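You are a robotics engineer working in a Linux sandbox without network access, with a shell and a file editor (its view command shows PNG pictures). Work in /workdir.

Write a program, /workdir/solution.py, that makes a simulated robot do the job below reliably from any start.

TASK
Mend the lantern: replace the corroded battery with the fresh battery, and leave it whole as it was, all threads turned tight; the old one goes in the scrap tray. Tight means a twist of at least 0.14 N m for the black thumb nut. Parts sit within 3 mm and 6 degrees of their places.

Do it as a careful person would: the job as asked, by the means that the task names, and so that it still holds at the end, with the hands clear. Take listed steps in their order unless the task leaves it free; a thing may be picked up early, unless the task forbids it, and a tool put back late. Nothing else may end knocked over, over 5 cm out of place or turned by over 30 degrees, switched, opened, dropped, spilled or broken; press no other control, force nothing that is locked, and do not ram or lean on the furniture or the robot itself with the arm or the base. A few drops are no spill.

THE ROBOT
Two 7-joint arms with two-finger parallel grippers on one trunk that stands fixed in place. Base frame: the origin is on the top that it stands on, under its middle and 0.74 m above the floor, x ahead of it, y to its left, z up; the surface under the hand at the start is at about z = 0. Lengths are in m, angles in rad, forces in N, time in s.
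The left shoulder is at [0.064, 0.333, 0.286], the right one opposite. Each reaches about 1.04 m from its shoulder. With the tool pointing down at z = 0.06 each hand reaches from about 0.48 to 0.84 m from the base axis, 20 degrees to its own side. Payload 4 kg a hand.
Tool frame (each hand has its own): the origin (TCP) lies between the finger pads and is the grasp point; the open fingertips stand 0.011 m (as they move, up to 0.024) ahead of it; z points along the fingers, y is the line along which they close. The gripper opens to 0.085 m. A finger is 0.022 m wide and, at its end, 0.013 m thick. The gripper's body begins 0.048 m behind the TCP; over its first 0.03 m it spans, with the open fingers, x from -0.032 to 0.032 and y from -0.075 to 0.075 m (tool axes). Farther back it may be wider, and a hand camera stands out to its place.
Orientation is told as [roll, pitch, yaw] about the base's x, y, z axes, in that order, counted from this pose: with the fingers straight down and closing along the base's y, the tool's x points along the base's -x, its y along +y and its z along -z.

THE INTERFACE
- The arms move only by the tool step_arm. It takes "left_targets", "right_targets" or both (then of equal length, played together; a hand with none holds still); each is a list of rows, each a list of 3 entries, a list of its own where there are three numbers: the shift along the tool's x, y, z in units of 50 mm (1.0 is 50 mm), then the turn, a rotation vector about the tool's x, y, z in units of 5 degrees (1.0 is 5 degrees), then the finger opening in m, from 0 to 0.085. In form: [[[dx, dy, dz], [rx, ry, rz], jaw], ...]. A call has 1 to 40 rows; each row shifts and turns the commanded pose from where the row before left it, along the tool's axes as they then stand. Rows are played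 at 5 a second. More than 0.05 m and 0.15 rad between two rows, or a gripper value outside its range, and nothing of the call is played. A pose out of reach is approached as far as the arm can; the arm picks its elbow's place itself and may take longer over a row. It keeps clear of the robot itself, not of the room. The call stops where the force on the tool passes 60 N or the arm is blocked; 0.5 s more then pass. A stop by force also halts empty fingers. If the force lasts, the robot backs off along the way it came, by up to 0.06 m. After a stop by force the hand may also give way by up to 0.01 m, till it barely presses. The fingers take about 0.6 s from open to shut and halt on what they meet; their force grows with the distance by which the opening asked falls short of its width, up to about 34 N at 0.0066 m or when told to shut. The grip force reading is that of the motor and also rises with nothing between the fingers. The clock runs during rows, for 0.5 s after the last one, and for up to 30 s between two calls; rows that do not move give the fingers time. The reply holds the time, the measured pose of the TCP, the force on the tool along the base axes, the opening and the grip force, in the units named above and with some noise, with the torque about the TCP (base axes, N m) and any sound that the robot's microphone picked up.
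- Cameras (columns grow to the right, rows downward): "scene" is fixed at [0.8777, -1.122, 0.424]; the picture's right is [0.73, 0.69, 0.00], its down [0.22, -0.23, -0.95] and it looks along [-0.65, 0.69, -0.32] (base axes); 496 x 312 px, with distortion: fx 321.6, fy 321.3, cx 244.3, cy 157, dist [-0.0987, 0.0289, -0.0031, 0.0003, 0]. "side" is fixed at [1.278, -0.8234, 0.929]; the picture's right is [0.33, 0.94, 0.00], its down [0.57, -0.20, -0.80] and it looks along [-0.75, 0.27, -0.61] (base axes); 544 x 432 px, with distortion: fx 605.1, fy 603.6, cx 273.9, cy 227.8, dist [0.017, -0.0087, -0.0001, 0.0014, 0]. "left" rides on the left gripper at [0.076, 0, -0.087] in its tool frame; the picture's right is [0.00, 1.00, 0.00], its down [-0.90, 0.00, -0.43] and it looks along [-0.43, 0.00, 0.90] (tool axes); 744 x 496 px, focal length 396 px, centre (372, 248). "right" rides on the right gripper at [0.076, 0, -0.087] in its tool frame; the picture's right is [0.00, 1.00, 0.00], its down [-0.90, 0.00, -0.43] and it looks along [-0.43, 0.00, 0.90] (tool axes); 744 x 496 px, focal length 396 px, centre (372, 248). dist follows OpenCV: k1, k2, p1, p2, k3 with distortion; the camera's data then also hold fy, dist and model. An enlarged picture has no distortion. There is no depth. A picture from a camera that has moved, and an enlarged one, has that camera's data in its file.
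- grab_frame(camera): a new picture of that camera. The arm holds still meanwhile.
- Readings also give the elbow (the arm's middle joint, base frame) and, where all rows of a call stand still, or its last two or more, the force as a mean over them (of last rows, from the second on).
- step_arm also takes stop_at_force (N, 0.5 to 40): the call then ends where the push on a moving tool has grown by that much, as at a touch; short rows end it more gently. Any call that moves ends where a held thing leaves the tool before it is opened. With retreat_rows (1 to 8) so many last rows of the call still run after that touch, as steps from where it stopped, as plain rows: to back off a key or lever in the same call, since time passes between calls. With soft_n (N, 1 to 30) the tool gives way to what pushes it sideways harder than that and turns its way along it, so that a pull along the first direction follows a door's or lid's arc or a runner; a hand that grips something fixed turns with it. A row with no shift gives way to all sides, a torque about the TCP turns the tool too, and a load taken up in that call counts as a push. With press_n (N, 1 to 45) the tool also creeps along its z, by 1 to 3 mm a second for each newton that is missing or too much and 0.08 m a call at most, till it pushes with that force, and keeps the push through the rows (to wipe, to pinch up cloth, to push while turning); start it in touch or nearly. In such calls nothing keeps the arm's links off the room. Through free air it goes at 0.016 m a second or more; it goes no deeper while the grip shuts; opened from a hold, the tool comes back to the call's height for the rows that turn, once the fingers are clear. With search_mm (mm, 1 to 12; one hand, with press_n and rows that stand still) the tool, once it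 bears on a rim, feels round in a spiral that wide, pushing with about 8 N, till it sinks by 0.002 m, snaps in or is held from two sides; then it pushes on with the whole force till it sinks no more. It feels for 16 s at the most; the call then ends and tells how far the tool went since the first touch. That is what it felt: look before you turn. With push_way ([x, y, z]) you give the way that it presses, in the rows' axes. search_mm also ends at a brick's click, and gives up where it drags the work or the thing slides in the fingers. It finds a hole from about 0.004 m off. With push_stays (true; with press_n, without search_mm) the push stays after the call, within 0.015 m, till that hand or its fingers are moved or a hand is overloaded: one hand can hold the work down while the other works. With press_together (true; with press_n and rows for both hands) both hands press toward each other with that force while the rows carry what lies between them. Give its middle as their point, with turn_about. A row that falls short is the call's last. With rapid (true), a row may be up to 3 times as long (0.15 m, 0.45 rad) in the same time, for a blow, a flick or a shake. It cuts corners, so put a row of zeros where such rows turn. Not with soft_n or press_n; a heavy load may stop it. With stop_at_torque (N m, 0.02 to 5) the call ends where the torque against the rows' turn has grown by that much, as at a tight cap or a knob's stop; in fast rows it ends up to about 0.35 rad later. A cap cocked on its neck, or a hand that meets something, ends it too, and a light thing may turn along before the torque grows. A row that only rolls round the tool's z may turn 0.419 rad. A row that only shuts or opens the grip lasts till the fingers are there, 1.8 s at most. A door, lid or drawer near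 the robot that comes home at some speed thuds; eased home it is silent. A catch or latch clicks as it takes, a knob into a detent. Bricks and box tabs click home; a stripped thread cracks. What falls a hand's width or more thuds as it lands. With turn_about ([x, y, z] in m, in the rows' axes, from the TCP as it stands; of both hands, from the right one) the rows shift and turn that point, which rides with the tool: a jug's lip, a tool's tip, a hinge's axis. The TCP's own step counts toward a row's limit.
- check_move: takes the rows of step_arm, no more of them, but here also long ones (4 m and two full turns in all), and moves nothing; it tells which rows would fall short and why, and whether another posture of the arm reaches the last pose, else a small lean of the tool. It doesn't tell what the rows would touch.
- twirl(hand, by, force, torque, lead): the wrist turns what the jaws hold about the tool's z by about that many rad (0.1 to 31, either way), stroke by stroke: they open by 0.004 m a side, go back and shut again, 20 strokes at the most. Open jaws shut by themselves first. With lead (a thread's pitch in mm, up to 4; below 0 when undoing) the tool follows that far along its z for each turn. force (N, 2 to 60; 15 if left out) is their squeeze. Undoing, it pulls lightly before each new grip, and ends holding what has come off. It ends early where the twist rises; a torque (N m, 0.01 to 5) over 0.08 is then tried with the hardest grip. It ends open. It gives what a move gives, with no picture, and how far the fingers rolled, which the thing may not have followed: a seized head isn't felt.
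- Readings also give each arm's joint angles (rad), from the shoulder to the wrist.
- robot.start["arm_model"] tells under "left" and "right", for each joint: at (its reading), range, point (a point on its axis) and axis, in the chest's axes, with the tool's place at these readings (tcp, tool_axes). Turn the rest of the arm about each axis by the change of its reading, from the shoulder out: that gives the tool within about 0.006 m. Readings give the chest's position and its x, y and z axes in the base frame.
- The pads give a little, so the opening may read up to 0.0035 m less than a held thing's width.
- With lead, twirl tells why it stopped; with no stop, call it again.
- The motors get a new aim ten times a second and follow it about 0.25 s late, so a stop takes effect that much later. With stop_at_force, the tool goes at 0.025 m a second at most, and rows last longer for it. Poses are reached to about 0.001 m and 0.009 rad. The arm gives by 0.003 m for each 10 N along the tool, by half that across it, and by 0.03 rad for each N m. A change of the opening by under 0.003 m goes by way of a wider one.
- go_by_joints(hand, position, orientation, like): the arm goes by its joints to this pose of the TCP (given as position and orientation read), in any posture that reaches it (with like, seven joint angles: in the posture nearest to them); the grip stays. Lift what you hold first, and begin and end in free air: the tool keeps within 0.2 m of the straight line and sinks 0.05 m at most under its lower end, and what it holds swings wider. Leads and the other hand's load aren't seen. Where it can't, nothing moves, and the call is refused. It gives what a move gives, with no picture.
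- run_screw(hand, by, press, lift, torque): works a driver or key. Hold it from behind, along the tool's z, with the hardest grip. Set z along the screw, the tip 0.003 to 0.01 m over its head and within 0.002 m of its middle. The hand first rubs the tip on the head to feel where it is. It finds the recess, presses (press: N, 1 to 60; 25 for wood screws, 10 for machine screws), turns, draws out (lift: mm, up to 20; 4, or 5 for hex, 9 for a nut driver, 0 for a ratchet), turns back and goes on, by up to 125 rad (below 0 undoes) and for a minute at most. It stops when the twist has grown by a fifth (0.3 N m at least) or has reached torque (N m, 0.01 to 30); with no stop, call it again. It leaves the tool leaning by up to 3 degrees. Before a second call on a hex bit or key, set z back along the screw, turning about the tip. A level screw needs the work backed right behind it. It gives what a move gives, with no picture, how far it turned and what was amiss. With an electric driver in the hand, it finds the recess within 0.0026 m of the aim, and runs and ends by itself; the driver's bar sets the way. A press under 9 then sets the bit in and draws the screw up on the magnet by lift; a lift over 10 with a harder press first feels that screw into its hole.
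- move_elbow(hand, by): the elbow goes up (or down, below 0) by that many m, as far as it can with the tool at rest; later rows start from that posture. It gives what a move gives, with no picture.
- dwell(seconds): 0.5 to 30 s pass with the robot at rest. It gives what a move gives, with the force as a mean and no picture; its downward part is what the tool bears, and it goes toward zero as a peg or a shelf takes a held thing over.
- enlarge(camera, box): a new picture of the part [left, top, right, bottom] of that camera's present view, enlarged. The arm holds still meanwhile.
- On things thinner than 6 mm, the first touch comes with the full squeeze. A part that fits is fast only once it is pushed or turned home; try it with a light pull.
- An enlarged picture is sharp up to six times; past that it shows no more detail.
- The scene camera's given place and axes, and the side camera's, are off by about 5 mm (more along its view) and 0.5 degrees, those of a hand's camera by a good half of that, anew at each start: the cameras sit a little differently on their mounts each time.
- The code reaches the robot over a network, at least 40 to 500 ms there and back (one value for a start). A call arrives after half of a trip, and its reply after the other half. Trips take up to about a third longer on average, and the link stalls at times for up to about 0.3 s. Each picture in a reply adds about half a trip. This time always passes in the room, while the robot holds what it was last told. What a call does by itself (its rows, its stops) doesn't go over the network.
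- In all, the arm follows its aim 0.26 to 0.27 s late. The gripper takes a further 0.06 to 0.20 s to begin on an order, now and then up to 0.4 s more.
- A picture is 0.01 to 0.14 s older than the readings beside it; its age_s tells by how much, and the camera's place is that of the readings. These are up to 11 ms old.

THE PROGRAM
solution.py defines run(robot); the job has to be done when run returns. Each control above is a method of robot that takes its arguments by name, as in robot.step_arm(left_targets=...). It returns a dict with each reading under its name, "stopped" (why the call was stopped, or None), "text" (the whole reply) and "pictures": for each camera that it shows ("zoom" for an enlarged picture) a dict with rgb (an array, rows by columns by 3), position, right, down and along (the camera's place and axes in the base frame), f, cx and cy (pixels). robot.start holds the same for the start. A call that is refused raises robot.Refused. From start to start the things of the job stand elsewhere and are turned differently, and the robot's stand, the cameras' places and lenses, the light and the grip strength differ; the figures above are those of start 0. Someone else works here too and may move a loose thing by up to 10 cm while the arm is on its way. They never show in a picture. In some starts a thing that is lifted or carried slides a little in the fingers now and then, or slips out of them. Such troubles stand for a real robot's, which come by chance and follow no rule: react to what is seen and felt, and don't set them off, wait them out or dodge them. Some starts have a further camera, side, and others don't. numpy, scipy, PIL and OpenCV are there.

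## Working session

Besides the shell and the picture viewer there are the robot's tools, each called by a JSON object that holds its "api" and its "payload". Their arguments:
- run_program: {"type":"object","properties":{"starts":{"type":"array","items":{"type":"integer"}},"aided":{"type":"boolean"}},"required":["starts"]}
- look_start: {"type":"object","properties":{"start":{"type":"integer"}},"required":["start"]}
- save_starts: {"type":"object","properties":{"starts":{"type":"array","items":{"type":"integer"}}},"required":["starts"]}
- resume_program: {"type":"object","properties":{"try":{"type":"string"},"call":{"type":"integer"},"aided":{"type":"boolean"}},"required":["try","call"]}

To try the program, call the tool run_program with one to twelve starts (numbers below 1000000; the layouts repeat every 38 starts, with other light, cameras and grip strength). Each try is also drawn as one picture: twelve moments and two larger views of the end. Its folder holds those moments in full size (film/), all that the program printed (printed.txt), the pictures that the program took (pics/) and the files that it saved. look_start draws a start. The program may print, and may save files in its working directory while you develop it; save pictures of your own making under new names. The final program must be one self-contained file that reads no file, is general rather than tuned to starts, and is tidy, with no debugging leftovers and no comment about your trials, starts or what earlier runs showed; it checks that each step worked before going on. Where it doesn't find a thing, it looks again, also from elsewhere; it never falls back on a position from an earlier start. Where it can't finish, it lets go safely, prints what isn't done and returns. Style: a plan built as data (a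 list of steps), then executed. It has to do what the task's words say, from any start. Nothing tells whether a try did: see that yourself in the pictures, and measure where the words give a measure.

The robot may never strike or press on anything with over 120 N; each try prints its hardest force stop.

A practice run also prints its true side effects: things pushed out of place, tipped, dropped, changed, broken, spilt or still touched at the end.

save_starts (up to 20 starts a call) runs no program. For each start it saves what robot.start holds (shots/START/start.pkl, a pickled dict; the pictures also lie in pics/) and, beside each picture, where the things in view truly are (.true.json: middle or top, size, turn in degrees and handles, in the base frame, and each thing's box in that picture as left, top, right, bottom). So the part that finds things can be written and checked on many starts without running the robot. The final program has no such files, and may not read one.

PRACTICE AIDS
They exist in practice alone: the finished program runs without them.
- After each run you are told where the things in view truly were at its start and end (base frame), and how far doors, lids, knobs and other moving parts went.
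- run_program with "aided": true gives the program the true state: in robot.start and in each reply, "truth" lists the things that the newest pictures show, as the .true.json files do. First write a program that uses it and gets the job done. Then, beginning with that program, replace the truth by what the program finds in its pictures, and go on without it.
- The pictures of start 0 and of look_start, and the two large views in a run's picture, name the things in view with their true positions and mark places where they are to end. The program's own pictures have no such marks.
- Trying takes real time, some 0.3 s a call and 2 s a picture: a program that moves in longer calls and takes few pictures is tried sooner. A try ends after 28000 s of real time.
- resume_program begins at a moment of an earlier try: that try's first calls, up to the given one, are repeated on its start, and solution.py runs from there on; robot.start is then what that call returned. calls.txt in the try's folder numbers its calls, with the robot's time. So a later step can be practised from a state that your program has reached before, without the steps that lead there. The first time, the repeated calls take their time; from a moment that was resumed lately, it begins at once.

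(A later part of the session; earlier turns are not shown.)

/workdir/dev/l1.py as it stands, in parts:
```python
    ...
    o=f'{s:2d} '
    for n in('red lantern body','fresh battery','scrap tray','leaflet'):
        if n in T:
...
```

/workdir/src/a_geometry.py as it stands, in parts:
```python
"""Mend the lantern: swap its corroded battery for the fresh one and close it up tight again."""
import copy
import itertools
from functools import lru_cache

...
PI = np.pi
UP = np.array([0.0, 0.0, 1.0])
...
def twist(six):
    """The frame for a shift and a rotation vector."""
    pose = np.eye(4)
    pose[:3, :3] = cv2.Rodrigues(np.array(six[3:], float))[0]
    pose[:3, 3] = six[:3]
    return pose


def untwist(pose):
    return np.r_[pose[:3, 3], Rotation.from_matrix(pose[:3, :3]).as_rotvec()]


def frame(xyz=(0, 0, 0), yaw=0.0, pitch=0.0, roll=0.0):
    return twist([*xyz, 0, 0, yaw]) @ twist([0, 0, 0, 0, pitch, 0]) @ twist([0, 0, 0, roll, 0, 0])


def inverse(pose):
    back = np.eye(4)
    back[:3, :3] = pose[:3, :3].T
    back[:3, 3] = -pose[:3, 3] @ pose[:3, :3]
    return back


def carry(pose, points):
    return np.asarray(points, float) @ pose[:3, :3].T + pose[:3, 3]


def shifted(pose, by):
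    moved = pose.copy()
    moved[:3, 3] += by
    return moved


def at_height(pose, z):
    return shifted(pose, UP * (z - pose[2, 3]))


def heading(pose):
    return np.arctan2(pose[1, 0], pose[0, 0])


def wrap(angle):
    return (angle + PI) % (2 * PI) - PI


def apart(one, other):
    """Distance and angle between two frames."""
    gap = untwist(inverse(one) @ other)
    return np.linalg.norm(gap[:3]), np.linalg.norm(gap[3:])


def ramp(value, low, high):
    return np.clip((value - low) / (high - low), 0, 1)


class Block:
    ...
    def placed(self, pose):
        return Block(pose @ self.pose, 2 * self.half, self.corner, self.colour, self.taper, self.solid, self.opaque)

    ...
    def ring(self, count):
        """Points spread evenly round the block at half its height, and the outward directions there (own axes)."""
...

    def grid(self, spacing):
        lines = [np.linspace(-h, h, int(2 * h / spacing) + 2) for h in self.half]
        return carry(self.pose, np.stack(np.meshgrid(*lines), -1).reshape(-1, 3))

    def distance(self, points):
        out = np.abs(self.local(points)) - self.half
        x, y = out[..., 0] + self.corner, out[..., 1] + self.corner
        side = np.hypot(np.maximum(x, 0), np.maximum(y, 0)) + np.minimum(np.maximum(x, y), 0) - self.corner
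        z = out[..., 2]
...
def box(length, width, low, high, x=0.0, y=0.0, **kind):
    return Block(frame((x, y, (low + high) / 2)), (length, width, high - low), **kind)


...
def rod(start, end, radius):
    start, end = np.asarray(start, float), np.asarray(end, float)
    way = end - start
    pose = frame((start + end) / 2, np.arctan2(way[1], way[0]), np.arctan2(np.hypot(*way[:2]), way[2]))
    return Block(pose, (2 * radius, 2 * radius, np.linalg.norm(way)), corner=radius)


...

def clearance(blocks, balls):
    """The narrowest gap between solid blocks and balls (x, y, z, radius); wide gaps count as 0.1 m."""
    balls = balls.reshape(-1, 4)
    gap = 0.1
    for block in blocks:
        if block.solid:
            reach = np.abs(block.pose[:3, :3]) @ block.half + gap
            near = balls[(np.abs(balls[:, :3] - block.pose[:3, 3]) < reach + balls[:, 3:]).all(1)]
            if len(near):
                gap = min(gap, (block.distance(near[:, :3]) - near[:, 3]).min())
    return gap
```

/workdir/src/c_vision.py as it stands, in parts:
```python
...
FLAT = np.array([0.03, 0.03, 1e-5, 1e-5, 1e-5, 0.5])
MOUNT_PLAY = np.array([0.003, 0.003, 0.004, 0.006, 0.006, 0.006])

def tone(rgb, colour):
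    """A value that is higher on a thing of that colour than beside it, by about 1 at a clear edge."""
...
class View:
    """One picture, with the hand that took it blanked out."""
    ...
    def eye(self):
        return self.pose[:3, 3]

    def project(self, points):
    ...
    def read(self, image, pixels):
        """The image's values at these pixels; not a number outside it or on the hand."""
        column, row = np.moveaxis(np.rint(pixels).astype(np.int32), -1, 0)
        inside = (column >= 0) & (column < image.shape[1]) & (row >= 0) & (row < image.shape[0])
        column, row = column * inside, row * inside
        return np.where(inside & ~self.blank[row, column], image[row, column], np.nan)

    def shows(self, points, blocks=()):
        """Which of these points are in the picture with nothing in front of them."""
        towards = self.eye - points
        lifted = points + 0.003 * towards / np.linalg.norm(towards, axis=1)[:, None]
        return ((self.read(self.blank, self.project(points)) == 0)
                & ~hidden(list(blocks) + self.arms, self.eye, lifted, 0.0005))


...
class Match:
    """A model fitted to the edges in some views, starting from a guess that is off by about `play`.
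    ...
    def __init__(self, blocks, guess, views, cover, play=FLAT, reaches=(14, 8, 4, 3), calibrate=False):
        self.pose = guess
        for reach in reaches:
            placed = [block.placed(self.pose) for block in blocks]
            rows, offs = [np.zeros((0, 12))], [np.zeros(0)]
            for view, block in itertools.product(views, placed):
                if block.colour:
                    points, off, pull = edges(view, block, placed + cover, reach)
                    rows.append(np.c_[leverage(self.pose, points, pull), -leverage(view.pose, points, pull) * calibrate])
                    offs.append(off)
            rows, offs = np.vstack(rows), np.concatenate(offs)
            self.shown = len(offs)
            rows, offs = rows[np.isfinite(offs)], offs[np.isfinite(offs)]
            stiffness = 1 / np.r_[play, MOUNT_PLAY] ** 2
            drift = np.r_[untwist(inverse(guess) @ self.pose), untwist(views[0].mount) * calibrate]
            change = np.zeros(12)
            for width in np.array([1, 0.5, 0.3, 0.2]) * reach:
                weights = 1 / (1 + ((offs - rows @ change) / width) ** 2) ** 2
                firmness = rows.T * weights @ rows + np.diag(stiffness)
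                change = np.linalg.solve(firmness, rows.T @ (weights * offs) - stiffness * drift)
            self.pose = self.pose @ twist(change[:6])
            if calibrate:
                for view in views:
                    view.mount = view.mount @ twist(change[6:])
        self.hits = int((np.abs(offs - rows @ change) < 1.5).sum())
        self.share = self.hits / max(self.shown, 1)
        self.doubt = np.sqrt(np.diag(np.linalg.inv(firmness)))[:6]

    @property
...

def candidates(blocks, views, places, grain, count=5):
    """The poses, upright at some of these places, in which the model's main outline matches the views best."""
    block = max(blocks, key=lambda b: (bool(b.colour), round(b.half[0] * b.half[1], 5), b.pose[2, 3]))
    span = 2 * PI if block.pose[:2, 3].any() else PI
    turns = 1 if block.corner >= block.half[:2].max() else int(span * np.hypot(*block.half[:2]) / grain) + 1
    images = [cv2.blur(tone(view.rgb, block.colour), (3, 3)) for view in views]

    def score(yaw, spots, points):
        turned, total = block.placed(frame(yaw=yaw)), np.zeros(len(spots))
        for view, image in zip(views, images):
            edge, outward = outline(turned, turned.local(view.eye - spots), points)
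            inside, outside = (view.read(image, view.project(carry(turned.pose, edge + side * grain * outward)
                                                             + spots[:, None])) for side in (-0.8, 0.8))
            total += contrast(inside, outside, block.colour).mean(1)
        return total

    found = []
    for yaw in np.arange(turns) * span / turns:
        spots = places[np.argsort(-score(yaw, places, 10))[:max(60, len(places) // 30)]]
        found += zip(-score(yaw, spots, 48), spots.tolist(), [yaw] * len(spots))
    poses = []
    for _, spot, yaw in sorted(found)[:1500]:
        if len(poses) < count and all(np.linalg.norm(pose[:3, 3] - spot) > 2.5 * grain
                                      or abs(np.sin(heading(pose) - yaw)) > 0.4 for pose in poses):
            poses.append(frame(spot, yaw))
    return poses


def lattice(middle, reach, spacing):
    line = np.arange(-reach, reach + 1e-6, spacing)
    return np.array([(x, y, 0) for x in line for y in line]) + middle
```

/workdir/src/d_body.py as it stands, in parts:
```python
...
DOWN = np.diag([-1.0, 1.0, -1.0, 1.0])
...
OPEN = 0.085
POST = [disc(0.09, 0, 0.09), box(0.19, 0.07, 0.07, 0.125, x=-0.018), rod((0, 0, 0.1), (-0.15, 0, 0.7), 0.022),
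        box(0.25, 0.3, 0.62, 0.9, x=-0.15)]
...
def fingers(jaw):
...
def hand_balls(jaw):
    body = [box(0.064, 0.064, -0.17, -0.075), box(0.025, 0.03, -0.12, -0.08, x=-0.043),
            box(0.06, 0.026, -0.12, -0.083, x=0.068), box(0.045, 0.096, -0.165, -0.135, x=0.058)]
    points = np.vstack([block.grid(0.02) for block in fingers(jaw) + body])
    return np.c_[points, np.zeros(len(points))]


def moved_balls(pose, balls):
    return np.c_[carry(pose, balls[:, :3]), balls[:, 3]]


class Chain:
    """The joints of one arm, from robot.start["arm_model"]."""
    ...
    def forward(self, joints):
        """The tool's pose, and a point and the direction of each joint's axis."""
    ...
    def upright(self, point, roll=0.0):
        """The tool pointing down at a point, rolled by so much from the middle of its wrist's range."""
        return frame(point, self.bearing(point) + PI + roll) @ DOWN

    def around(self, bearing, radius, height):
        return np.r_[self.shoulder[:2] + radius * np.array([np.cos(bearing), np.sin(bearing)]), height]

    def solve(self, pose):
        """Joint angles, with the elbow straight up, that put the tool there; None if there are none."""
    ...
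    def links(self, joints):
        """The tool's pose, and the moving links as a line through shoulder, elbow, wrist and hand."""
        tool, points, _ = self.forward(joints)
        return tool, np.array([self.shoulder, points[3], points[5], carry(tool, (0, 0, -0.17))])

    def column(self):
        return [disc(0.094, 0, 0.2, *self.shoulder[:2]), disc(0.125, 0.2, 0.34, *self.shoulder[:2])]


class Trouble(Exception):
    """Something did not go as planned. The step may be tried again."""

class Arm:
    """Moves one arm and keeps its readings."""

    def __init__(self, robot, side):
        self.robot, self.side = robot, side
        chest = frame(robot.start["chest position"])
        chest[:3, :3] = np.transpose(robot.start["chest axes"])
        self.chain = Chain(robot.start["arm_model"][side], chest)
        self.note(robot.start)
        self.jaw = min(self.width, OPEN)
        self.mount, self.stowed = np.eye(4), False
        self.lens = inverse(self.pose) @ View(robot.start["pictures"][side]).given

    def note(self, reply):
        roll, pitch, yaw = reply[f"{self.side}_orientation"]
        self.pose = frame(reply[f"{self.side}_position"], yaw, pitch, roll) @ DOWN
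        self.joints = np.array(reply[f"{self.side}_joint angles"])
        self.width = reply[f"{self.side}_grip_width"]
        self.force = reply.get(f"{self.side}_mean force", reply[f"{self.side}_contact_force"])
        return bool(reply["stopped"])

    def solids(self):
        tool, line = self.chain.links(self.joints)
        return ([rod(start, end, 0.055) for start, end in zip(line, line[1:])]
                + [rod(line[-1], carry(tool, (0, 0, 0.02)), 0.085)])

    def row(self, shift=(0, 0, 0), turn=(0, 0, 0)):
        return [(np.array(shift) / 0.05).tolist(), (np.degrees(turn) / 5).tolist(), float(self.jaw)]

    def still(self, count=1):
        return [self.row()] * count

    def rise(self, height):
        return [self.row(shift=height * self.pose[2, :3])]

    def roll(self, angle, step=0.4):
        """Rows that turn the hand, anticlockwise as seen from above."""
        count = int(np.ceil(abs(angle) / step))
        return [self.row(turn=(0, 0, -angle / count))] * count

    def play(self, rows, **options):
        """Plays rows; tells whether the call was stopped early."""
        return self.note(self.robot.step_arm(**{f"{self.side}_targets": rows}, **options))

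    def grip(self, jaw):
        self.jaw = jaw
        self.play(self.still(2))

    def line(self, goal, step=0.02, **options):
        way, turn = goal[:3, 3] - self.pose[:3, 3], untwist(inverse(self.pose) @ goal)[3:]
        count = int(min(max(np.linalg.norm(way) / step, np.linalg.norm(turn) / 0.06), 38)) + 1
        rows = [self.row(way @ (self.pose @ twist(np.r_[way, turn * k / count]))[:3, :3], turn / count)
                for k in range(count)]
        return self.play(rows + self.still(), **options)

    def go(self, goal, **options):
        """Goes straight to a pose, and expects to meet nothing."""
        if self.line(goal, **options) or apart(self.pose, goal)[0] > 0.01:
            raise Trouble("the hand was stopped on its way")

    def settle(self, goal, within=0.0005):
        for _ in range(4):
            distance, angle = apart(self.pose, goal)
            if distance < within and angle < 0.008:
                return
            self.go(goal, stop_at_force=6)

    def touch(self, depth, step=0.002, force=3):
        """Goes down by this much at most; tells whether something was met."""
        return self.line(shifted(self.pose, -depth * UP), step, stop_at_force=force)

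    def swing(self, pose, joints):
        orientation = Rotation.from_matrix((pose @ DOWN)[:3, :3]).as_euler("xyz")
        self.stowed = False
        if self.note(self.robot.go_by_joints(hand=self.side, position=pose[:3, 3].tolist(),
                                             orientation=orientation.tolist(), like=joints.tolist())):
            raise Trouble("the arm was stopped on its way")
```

```bash
cd /workdir && python - <<'E'
import re
p='src/a_geometry.py'; s=open(p).read()
s=s.replace("import copy\nimport itertools","import copy\nimport heapq\nimport itertools")
i=s.index("def clearance(")
s=s[:i]+'''def gaps(blocks, balls):
    """The gap between each block and the nearest of these balls (x, y, z, radius); wide gaps count as 0.1 m."""
    found = np.full(len(blocks), 0.1)
    low, high = (balls[:, :3] - balls[:, 3:]).min(0), (balls[:, :3] + balls[:, 3:]).max(0)
    for index, block in enumerate(blocks):
        middle, reach = block.pose[:3, 3], np.abs(block.pose[:3, :3]) @ block.half + 0.1
        if block.solid and (middle - reach < high).all() and (middle + reach > low).all():
            found[index] = (block.distance(balls[:, :3]) - balls[:, 3]).min(initial=0.1)
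    return found


def clearance(blocks, balls):
    return gaps(blocks, balls).min(initial=0.1)


def as_balls(blocks):
    points = np.vstack([block.grid(0.02) for block in blocks if block.solid])
    return np.c_[points, np.zeros(len(points))]


def moved_balls(pose, balls):
    return np.c_[carry(pose, balls[:, :3]), balls[:, 3]]
'''
s=s.replace('''    def grid(self, spacing):
        lines = [np.linspace(-h, h, int(2 * h / spacing) + 2) for h in self.half]
        return carry(self.pose, np.stack(np.meshgrid(*lines), -1).reshape(-1, 3))
''','''    def grid(self, spacing):
        """Points all through the block."""
        lines = [np.linspace(-h, h, int(2 * h / spacing) + 2) for h in self.half]
        points = np.stack(np.meshgrid(*lines), -1).reshape(-1, 3)
        if self.corner >= self.half[:2].max():
            points[:, :2] /= np.maximum(np.hypot(*points.T[:2]) / self.corner, 1)[:, None]
        return carry(self.pose, points)
''')
s=s.replace('''def ramp(''','''def between(one, other, share):
    """The frame that lies this share of the way from one frame to the other."""
    return one @ twist(share * untwist(inverse(one) @ other))


def ramp(''')
open(p,'w').write(s)

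p='src/c_vision.py'; s=open(p).read()
s=s.replace('''def candidates(blocks''','''def main_block(blocks):
    return max(blocks, key=lambda b: (bool(b.colour), round(b.half[0] * b.half[1], 5), b.pose[2, 3]))


def candidates(blocks''')
s=s.replace('''    block = max(blocks, key=lambda b: (bool(b.colour), round(b.half[0] * b.half[1], 5), b.pose[2, 3]))
    span''','''    block = main_block(blocks)
    span''')
s=s.replace('''MOUNT_PLAY =''','''IN_HAND = np.array([0.005, 0.005, 0.004, 0.06, 0.06, 0.06])
MOUNT_PLAY =''')
open(p,'w').write(s)

p='src/d_body.py'; s=open(p).read()
s=s.replace('''    points = np.vstack([block.grid(0.02) for block in fingers(jaw) + body])
    return np.c_[points, np.zeros(len(points))]


def moved_balls(pose, balls):
    return np.c_[carry(pose, balls[:, :3]), balls[:, 3]]
''','''    return as_balls(fingers(jaw) + body)
''')
i=s.index("class Arm:")
s=s[:i]+'''class Arm:
    """Moves one arm and keeps its readings."""

    base = None

    def __init__(self, robot, side):
        self.robot, self.side = robot, side
        chest = frame(robot.start["chest position"])
        chest[:3, :3] = np.transpose(robot.start["chest axes"])
        self.chain = Chain(robot.start["arm_model"][side], chest)
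        self.note(robot.start)
        self.jaw = min(self.width, OPEN)
        self.lens = inverse(self.pose) @ View(robot.start["pictures"][side]).given
        self.mount, self.view, self.home = np.eye(4), None, self.joints

    def note(self, reply):
        roll, pitch, yaw = reply[f"{self.side}_orientation"]
        self.pose = frame(reply[f"{self.side}_position"], yaw, pitch, roll) @ DOWN
        self.joints = np.array(reply[f"{self.side}_joint angles"])
        self.width = reply[f"{self.side}_grip_width"]
        self.force = np.array(reply.get(f"{self.side}_mean force", reply[f"{self.side}_contact_force"]))
        return bool(reply["stopped"])

    def solids(self, joints):
        """Upper arm, forearm, wrist and hand."""
        tool, line = self.chain.links(joints)
        return ([rod(start, end, 0.055) for start, end in zip(line, line[1:])]
                + [rod(line[-1], carry(tool, (0, 0, 0.02)), 0.09)])

    def balls(self, joints, hand):
        """The arm as balls, from the middle of the upper arm on; the hand's balls are given in the tool's frame."""
        tool, line = self.chain.links(joints)
        stations = np.column_stack([np.interp(np.arange(0.5, 3, 0.15), range(4), axis) for axis in line.T])
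        return np.vstack([np.c_[stations, np.full(len(stations), 0.05)], moved_balls(tool, hand)])

    def row(self, shift=(0, 0, 0), turn=(0, 0, 0)):
        return [(np.array(shift) / 0.05).tolist(), (np.degrees(turn) / 5).tolist(), float(self.jaw)]

    def still(self, count=1):
        return [self.row()] * count

    def rise(self, height):
        return [self.row(shift=height * self.pose[2, :3])]

    def roll(self, angle, step=0.4):
        """Rows that turn the hand, anticlockwise as seen from above."""
        count = int(np.ceil(abs(angle) / step))
        return [self.row(turn=(0, 0, -angle / count))] * count

    def play(self, rows, **options):
        """Plays rows; tells whether the call was stopped early."""
        return self.note(self.robot.step_arm(**{f"{self.side}_targets": rows}, **options))

    def grip(self, jaw):
        self.jaw = jaw
        self.play(self.still(2))

    def line(self, goal, step=0.02, **options):
        distance, angle = apart(self.pose, goal)
        count = int(min(max(distance / step, angle / 0.07), 38)) + 1
        poses = [between(self.pose, goal, k / count) for k in range(count + 1)]
        rows = [self.row(*np.split(untwist(inverse(one) @ other), 2)) for one, other in zip(poses, poses[1:])]
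        return self.play(rows + self.still(), **options)

    def go(self, goal, **options):
        """Goes straight to a pose, and expects to meet nothing."""
        if self.line(goal, **options) or apart(self.pose, goal)[0] > 0.01:
            raise Trouble("the hand was stopped on its way")

    def settle(self, goal, within=0.0005):
        for _ in range(4):
            distance, angle = apart(self.pose, goal)
            if distance < within and angle < 0.008:
                return
            self.go(goal, stop_at_force=6)

    def touch(self, depth, step=0.002, force=3):
        """Goes down by this much at most; tells whether something was met."""
        return self.line(shifted(self.pose, -depth * UP), step, stop_at_force=force)

    def swing(self, pose, joints):
        orientation = Rotation.from_matrix((pose @ DOWN)[:3, :3]).as_euler("xyz")
        if self.note(self.robot.go_by_joints(hand=self.side, position=pose[:3, 3].tolist(),
                                             orientation=orientation.tolist(), like=joints.tolist())):
            raise Trouble("the arm was stopped on its way")
'''
open(p,'w').write(s)
E
cat > src/e_scene.py <<'E'


# ---------------------------------------------------------------- what is where

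BOTH_WAYS = (0, PI)
ALL_ROUND = np.arange(8) * PI / 4


def grips(height, yaws, offset=0.0, leans=(0.0,)):
    """Tool poses in a thing's frame that put the finger pads at this height; offset and lean are away from the camera."""
    return [frame((0, 0, height), yaw) @ frame((offset, 0, 0)) @ DOWN @ frame(pitch=-lean) @ frame((0, 0, -0.012))
            for lean in leans for yaw in yaws]


class Thing:
    """A rigid thing, with its frame under its middle. It rests on its base: the table (None), a thing or an arm.

    In the batteries, x points to the contacts. A part has a seat in the lantern, and must be aligned with that
    from `mouth` above it. `grips` suit the lantern; `spare_grips` are for the open table.
    """

    def __init__(self, name, blocks, grain, width=None, opening=None, grips=(), spare_grips=(), seat=None, mouth=0.0):
        self.name, self.blocks, self.grain = name, blocks, grain
        self.width, self.opening, self.grips, self.spare_grips = width, opening, list(grips), list(spare_grips)
        self.seat, self.mouth = seat and frame(seat), mouth
        self.base = self.place = None

    @property
    def pose(self):
        return self.place if self.base is None else self.base.pose @ self.place

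    @property
    def bearers(self):
        """This thing, what it rests on, what that rests on, and so on."""
        chain = [self]
        while chain[-1].base is not None:
            chain.append(chain[-1].base)
        return chain

    @property
    def known(self):
        return self.bearers[-1].pose is not None

    @property
    def held(self):
        return isinstance(self.base, Arm)

    def rest(self, base, pose):
        self.base, self.place = base, pose if base is None else inverse(base.pose) @ pose


class Scene:
    """The things on the table, and the eyes to keep track of them."""

    def __init__(self, robot):
        self.robot = robot
        self.arms = [Arm(robot, side) for side in ("left", "right")]
        battery = dict(width=0.047, opening=0.058, grips=grips(0.04, BOTH_WAYS, leans=(0.1,)), seat=(0, 0, 0.005),
                       spare_grips=grips(0.031, BOTH_WAYS, leans=(-0.3, 0.4, -0.55, 0.6, -0.75, 0.75)), mouth=0.048)
        nut = dict(width=0.0215, opening=0.034, grips=grips(0.015, ALL_ROUND), mouth=0.012)
        self.things = {thing.name: thing for thing in (
            Thing("lantern", LANTERN, 0.012, 0.0135, 0.04, grips(0.171, BOTH_WAYS)),
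            Thing("tray", TRAY, 0.012),
            Thing("leaflet", LEAFLET, 0.018),
            Thing("fresh battery", FRESH, 0.009, **battery),
            Thing("corroded battery", CORRODED, 0.007, **battery),
            Thing("bar", BAR, 0.005, 0.016, 0.026, grips(0.0145, (PI / 2, -PI / 2), offset=0.028),
                  seat=(-0.031, 0, 0.052), mouth=0.021),
            Thing("deck", DECK, 0.01, 0.024, 0.044, grips(0.05, BOTH_WAYS), seat=(0, 0, 0.068), mouth=0.096),
            Thing("globe", GLOBE, 0.004, 0.058, 0.078, grips(0.051, BOTH_WAYS), seat=(0, 0, 0.072), mouth=0.012),
            Thing("hood", HOOD, 0.012, 0.0135, 0.04, grips(0.034, BOTH_WAYS), seat=(0, 0, 0.137), mouth=0.018),
            Thing("first nut", NUT, 0.004, seat=(STUD, 0, 0.152), **nut),
            Thing("second nut", NUT, 0.004, seat=(-STUD, 0, 0.152), **nut))}
        self.lantern, self.tray = self.things["lantern"], self.things["tray"]
        for thing in self.things.values():
            if thing.seat is not None and thing.name != "fresh battery":
                thing.base, thing.place = self.lantern, thing.seat
        self.stand = POST + [block for arm in self.arms for block in arm.chain.column()]
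        self.table = None

    def other(self, arm):
        return self.arms[arm is self.arms[0]]

    def riders(self, base):
        return [thing for thing in self.things.values() if thing.base is base]

    def model(self, thing):
        """The blocks of a thing and of all that rides on it, in its frame."""
        return thing.blocks + [block.placed(rider.place) for rider in self.riders(thing) for block in rider.blocks]

    def load(self, arm):
        """The blocks of what a hand holds, in the tool's frame."""
        return [block.placed(thing.place) for thing in self.riders(arm) for block in self.model(thing)]

    def solids(self, *but):
        """The blocks of all known things, but these and what they bear."""
        return [block.placed(thing.pose) for thing in self.things.values()
                if thing.known and not any(bearer in but for bearer in thing.bearers) for block in thing.blocks]

    def on_table(self, points, margin):
        return (np.abs(carry(inverse(self.table), points)[..., :2]) < TABLE[0].half[:2] - margin).all(-1)

    def robot_blocks(self, seeing=None):
        """The robot itself as it stands, without the hand that is looking."""
        return self.stand + [block for arm in self.arms for block in arm.solids(arm.joints)[:3 if arm is seeing else 4]]

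    def view(self, arm, picture=None):
        picture = picture or self.robot.grab_frame(camera=arm.side)["pictures"][arm.side]
        arm.view = View(picture, arm.mount, [block.placed(arm.pose) for block in fingers(arm.width)],
                        self.robot_blocks(arm))
        return arm.view

    def find_table(self, views):
        """Fits the table top, with its y axis toward the green wall."""
        feet = np.array([arm.chain.shoulder * (1, 1, 0) for arm in self.arms])
        guesses = [guess for guess in candidates(TABLE, views, lattice(np.zeros(3), 0.6, 0.03), 0.035, 16)
                   if TABLE[0].placed(guess).distance(feet).max() < 0.001]
        if not guesses:
            raise Trouble("the table's edges are not to be seen")
        pose = max((Match(TABLE, guess, views, self.solids(), reaches=(20, 10, 6)) for guess in guesses[:5]),
                   key=lambda match: match.hits).pose
        beyond = np.array([(x, y, 0) for x in np.linspace(-1, 1, 40) for y in (0.4, 0.45, 0.5)])
        self.table = max((pose, pose @ frame(yaw=PI)), key=lambda turned: sum(
            np.nansum(view.read(tone(view.rgb, "green"), view.project(carry(turned, beyond)))) for view in views))

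    def search(self, thing, views, middle, reach):
        """The best match for a thing that stands upright on the table somewhere round that point, or None."""
        model, cover = self.model(thing), self.solids(thing)
        places = lattice(middle * (1, 1, 0), reach, thing.grain)
        places = places[self.on_table(places, -0.02) if reach < 0.3 else views[-1].shows(places, [])]
        if not len(places):
            return None
        matches = [Match(model, guess @ frame(yaw=turn), views, cover)
                   for guess in candidates(model, views, places, thing.grain) for turn in BOTH_WAYS]
        matches = [match for match in matches if match.good
                   and clearance(cover + self.stand, moved_balls(match.pose, as_balls(model))) > -0.006]
        former = thing.pose if thing.known else np.eye(4)
        return max(matches, key=lambda match: match.worth + match.pose[:2, 0] @ former[:2, 0], default=None)

    def sight(self, thing, views):
        """Brings a thing's pose up to date; tells whether these views show it."""
        if thing.base is not None and not self.sight(thing.base, views):
            return False
        match = Match(self.model(thing), thing.pose, views, self.solids(thing))
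        if thing.base is None and not (match.good and match.share > 0.8):
            other = self.search(thing, views, thing.pose[:3, 3], 0.15)
            if other and (not match.good or other.worth > 1.1 * match.worth):
                match = other
        if match.good:
            thing.rest(thing.base, match.pose)
        return match.good

    def sight_held(self, thing):
        """Brings a thing's pose in the hand up to date; tells whether the hand's camera shows it."""
        arm = thing.base
        match = Match(self.model(thing), thing.pose, [self.view(arm)], [], IN_HAND, reaches=(24, 12, 6, 3))
        if match.good:
            thing.rest(arm, match.pose)
        return match.good
E
python - <<'E'
p='/workdir/src/c_vision.py'; s=open(p).read()
s=s.replace('''        self.share = self.hits / max(self.shown, 1)
''','''        self.share = self.hits / max(self.shown, 1)
        self.worth = self.hits * self.share
''')
open(p,'w').write(s)
E
cat > src/f_planner.py <<'E'


# ---------------------------------------------------------------- where the arms can go

MARGIN = 0.02
FLOOR = box(4, 4, -0.1, 0.06)
UNEXPLORED = box(4, 4, -0.1, 0.28)
SWEEP = 1.6


def hover(tool, base):
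    """The pose over a grip from which the hand, and what it holds, can move sideways."""
    return at_height(tool, max(tool[2, 3] + 0.1, 0.25 if base is not None and base.name == "lantern" else 0.15))


class Planner:
    """Works out postures, routes, viewpoints, grips and free places. It moves nothing."""

    def __init__(self, scene):
        self.scene, self.refused, self.worker = scene, [], None
        self.ground = UNEXPLORED

    def obstacles(self, arm, *but, now=False):
        """What an arm must keep clear of, with the other arm at its home, or as it stands now."""
        scene, idle = self.scene, self.scene.other(arm)
        return (scene.solids(arm, *but) + scene.stand + [WALL.placed(scene.table)]
                + idle.solids(idle.joints if now else idle.home))

    def hand(self, arm):
        balls = hand_balls(round(arm.width, 2))
        return np.vstack([balls, as_balls(self.scene.load(arm))]) if self.scene.riders(arm) else balls

    def posture(self, arm, pose):
        for side, other in self.refused:
            distance, angle = apart(pose, other)
            if side == arm.side and distance < 0.015 and angle < 0.1:
                return None
        return arm.chain.solve(pose)

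    def effort(self, arm, poses, hand, blocks, margin=0.004):
        """How awkward the worst of these poses is: 0 for easy, about 1 near a limit, infinity if it can't be taken."""
        worst = 0.0
        for pose in poses:
            joints = self.posture(arm, pose)
            gap = -1 if joints is None else clearance(blocks, arm.balls(joints, hand))
            if gap < margin:
                return np.inf
            span = arm.chain.span(pose)
            worst = max(worst, 0.05 * abs(joints[6]) + ramp(abs(joints[6]), 2.1, 2.6) + ramp(span, 0.285, 0.252)
                        + ramp(span, 0.64, 0.705) + ramp(gap, margin + 0.02, margin))
        return worst

    def route(self, arm, goal):
        """Poses and joint angles by way of which an arm can swing to a pose."""
        chain, hand = arm.chain, self.hand(arm)
        blocks = self.obstacles(arm, now=True) + [self.ground]
        poses = [arm.pose, goal]
        for end in (arm.pose, goal):
            poses += [at_height(end, z) for z in (0.22, 0.32, 0.42) if z > end[2, 3] + 0.02]
            poses += [chain.upright(chain.around(chain.bearing(end[:3, 3]), radius, z), np.clip(roll, -1.5, 1.5))
                      for radius, z in ((0.28, 0.42), (0.45, 0.42), (0.4, 0.5))
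                      for roll in [wrap(heading(end) - chain.bearing(end[:3, 3]))]]
        joints = [arm.joints] + [self.posture(arm, pose) for pose in poses[1:]]
        room = {node: gaps(blocks, arm.balls(angles, hand)) for node, angles in enumerate(joints) if angles is not None}
        nodes = [node for node in room if node < 2 or room[node].min() > MARGIN]

        def time(one, other):
            return np.abs(joints[one] - joints[other]).max() * 3 + (one != other)

        def free(one, other):
            need = np.minimum(np.minimum(room[one], room[other]), MARGIN) - 0.004
            return all((gaps(blocks, arm.balls(angles, hand)) > need).all()
                       for angles in np.linspace(joints[one], joints[other], int(5 * time(one, other)) + 3)[1:-1])

        queue, reached = [(0, 0, [0])] if 1 in nodes else [], set()
        while queue:
            _, spent, path = heapq.heappop(queue)
            last = path[-1]
            if last in reached or (last and not free(path[-2], last)):
                continue
            if last == 1:
                legs = [angles for one, other in zip(path, path[1:]) for angles in np.linspace(
                    joints[one], joints[other], int(abs(joints[one][0] - joints[other][0]) / 1.2) + 2)[1:]]
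                return [(chain.forward(angles)[0], angles) for angles in legs[:-1]] + [(goal, joints[1])]
            reached.add(last)
            for node in set(nodes) - reached:
                heapq.heappush(queue, (spent + time(last, node) + time(node, 1), spent + time(last, node), path + [node]))
        return None

    def home(self, arm):
        """Joint angles for an idle arm: drawn in, and swung as far from the other arm as the wall allows."""
        chain, blocks = arm.chain, self.obstacles(arm, now=True)[:-4]
        bearing, outward = chain.bearing(arm.pose[:3, 3]), np.sign(chain.shoulder[1])
        home = arm.joints
        while bearing * outward < 1.6:
            joints = chain.solve(chain.upright(chain.around(bearing, 0.21, 0.4)))
            if clearance(blocks, arm.balls(joints, hand_balls(OPEN))) > 0.05:
                home = joints
            elif home is not arm.joints:
                break
            bearing += 0.1 * outward
        return home

    def vantages(self, arm, poses, points, cost):
        """The poses that an arm can take, with the share of these points that each shows; the most worthwhile first."""
        scene, idle = self.scene, self.scene.other(arm)
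        cover = [block for block in scene.solids(arm) + scene.stand + idle.solids(idle.home) if block.opaque]
        view, load, shares = copy.copy(arm.view), scene.load(arm), []
        view.arms, view.mount = [], arm.mount
        for pose in poses:
            view.given = pose @ arm.lens
            shares.append(view.shows(points, cover + [block.placed(pose) for block in load]).mean())
        blocks, hand = self.obstacles(arm) + [self.ground], self.hand(arm)
        for share, pose in sorted(zip(shares, poses), key=lambda pair: cost(pair[1]) - pair[0]):
            if self.effort(arm, [pose], hand, blocks, MARGIN) < 1.5:
                yield share, pose

    def viewpoints(self, arm, thing, eyes):
        """Poses for a close look at a thing, away from where the camera has been already."""
        block = main_block([block.placed(thing.pose) for block in self.scene.model(thing)])
        top = carry(block.pose, block.ring(24)[0] + block.half[2] * UP)
        middle = at_height(thing.pose, top[:, 2].max())[:3, 3]
        poses = [arm.chain.upright(spot + rise * UP, roll) for spot in lattice(middle, 0.14, 0.07)
                 for rise in (0.12, 0.2, 0.3) for roll in (-2.1, -1.4, -0.7, 0, 0.7, 1.4, 2.1)]
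        poses = [pose for pose in poses if 0.26 < arm.chain.span(pose) < 0.69
                 and all(np.linalg.norm((pose @ arm.lens)[:3, 3] - eye) > 0.15 for eye in eyes)]

        def cost(pose):
            return 2 * np.linalg.norm((pose @ arm.lens)[:3, 3] - middle) + 0.04 * apart(arm.pose, pose)[1]

        return self.vantages(arm, sorted(poses, key=cost)[:250], top, cost)

    def access(self, arm, grip, thing, base, pose):
        """The effort for an arm to take a thing from this pose on this base, or to put it there."""
        tool = pose @ grip
        if not 0.252 < arm.chain.span(tool) < 0.705:
            return np.inf
        poses = [between(tool, hover(tool, base), share) for share in (0, 1, 0.5)]
        if thing.blocks is NUT and base is not None:
            poses += [arm.chain.upright(tool[:3, 3], roll) for roll in (-SWEEP - 0.4, 0, SWEEP + 0.4)]
        skipped = (thing, base) if base is self.scene.lantern else (thing,)
        return self.effort(arm, poses, hand_balls(thing.opening), self.obstacles(arm, *skipped))

    def holds(self, thing, base):
        """The arms and grips that may serve for a thing on this base, each with a price."""
        if base is self.scene.lantern or not thing.spare_grips and thing is not self.scene.lantern:
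            return [(0.0, self.worker, grip) for grip in thing.grips]
        return [(0.3 * (arm is not self.worker) + (1 + grip[2, 2]) * 4, arm, grip)
                for arm in self.scene.arms for grip in thing.grips + thing.spare_grips]

    def options(self, thing, base, poses, holds=None):
        """The ways to get at a thing in one of these poses, as (cost, arm, grip, pose); the cheapest first."""
        ways = [(price + self.access(arm, grip, thing, base, pose), arm, grip, pose)
                for price, arm, grip in holds or self.holds(thing, base) for pose in poses]
        return sorted((way for way in ways if way[0] < np.inf), key=lambda way: way[0])

    def places(self, thing, spots, yaws, spare):
        """The poses at these spots in which a thing stands well on the table, with this much room round it."""
        scene = self.scene
        foot = as_balls(scene.model(thing))
        blocks = scene.solids(thing) + scene.stand
        coveted = [block.placed(each.pose) for each in (scene.lantern, scene.things["fresh battery"])
                   if each is not thing and each.base is None for block in each.blocks]
        for spot in spots[scene.on_table(spots, 0.04)]:
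            if clearance(blocks, np.r_[spot + 0.01 * UP, 0][None]) > spare:
                for yaw in yaws(spot):
                    pose = frame(spot, yaw)
                    balls = moved_balls(pose, foot)
                    if (scene.on_table(balls[:, :3], spare).all() and clearance(blocks, balls) > spare
                            and clearance(coveted, balls) > 1.7 * spare):
                        yield pose

    def parking(self, thing, arm, grip, takers):
        """A free place where an arm with this grip can set a thing down, and one of the takers can get at it."""
        spots = lattice(arm.chain.shoulder * (1, 1, 0), 0.7, 0.025)
        reaches = {taker: np.hypot(*(spots - taker.chain.shoulder).T[:2]) for taker in [arm] + [t[1] for t in takers]}
        usable = np.all([np.abs(reaches[arm] - 0.42) < 0.28,
                         np.any([np.abs(reaches[t[1]] - 0.42) < 0.28 for t in takers], 0)], 0)
        cost = np.hypot(*(spots - thing.pose[:3, 3]).T[:2]) + 2 * np.abs(reaches[arm] - 0.42)
        spots = spots[usable][np.argsort(cost[usable])]

        def yaws(spot):
            return arm.chain.bearing(spot) - heading(grip) + np.array([0, 0.8, -0.8, 1.6, -1.6, 2.2, -2.2])

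        for spare, limit in ((0.04, 0.7), (0.025, 1.2), (0.015, 3)):
            for pose in self.places(thing, spots, yaws, spare):
                if self.access(arm, grip, thing, None, pose) < limit and any(
                        self.access(taker, hold, thing, None, pose) < limit for _, taker, hold in takers):
                    return pose
        return None

    def haul(self, goal):
        """An arm, a grip and a height for carrying the lantern straight to this pose; None if there are none."""
        lantern = self.scene.lantern
        ways = self.options(lantern, None, [lantern.pose])
        for lift, (_, arm, grip, _) in itertools.product((0.012, 0.06), ways):
            hand = np.vstack([hand_balls(0.02), moved_balls(inverse(grip), as_balls(self.scene.model(lantern)))])
            path = [shifted(between(lantern.pose, goal, share) @ grip, lift * UP) for share in np.linspace(0, 1, 9)]
            if (self.access(arm, grip, lantern, None, goal) < 3
                    and self.effort(arm, path, hand, self.obstacles(arm, lantern), 0.003) < 4):
                return arm, grip, lift
        return None

    def workable(self, arm, pose):
        """Whether an arm gets at every part with ease if the lantern stands there, whichever way round that is."""
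        parts = [thing for thing in self.scene.riders(self.scene.lantern)]
        return all(any(self.access(arm, grip, part, self.scene.lantern, pose @ frame(yaw=turn) @ part.seat) < 0.8
                       for grip in part.grips) for part in parts for turn in BOTH_WAYS)

    def workplace(self):
        """The arm that is to do the work, and where the lantern is to stand for it."""
        lantern, choices = self.scene.lantern, []
        spots = lattice(lantern.pose[:3, 3], 0.3, 0.02)
        for arm in self.scene.arms:
            relays = sum(not 0.24 < arm.chain.radius(thing.pose[:3, 3]) < 0.66
                         for thing in (self.scene.tray, self.scene.things["fresh battery"]))
            for spot in spots:
                radius, shift = arm.chain.radius(spot), np.linalg.norm(spot - lantern.pose[:3, 3])
                if 0.24 < radius < 0.58:
                    choices.append((0.15 * relays + shift + 0.1 * (shift > 0.001), arm.side, arm, spot))
        for _, _, arm, spot in sorted(choices, key=lambda choice: choice[0]):
            if np.linalg.norm(spot - lantern.pose[:3, 3]) < 0.001:
                if self.workable(arm, lantern.pose):
                    return arm, None
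                continue
            yaws = heading(lantern.pose) + np.array([0, 0.4, -0.4, 0.8, -0.8])
            for pose in self.places(lantern, spot[None], lambda _: yaws, 0.025):
                if self.workable(arm, pose) and self.haul(pose):
                    return arm, pose
        raise Trouble("no place was found where an arm gets at the whole lantern")
E
```

```text
(no output)
```

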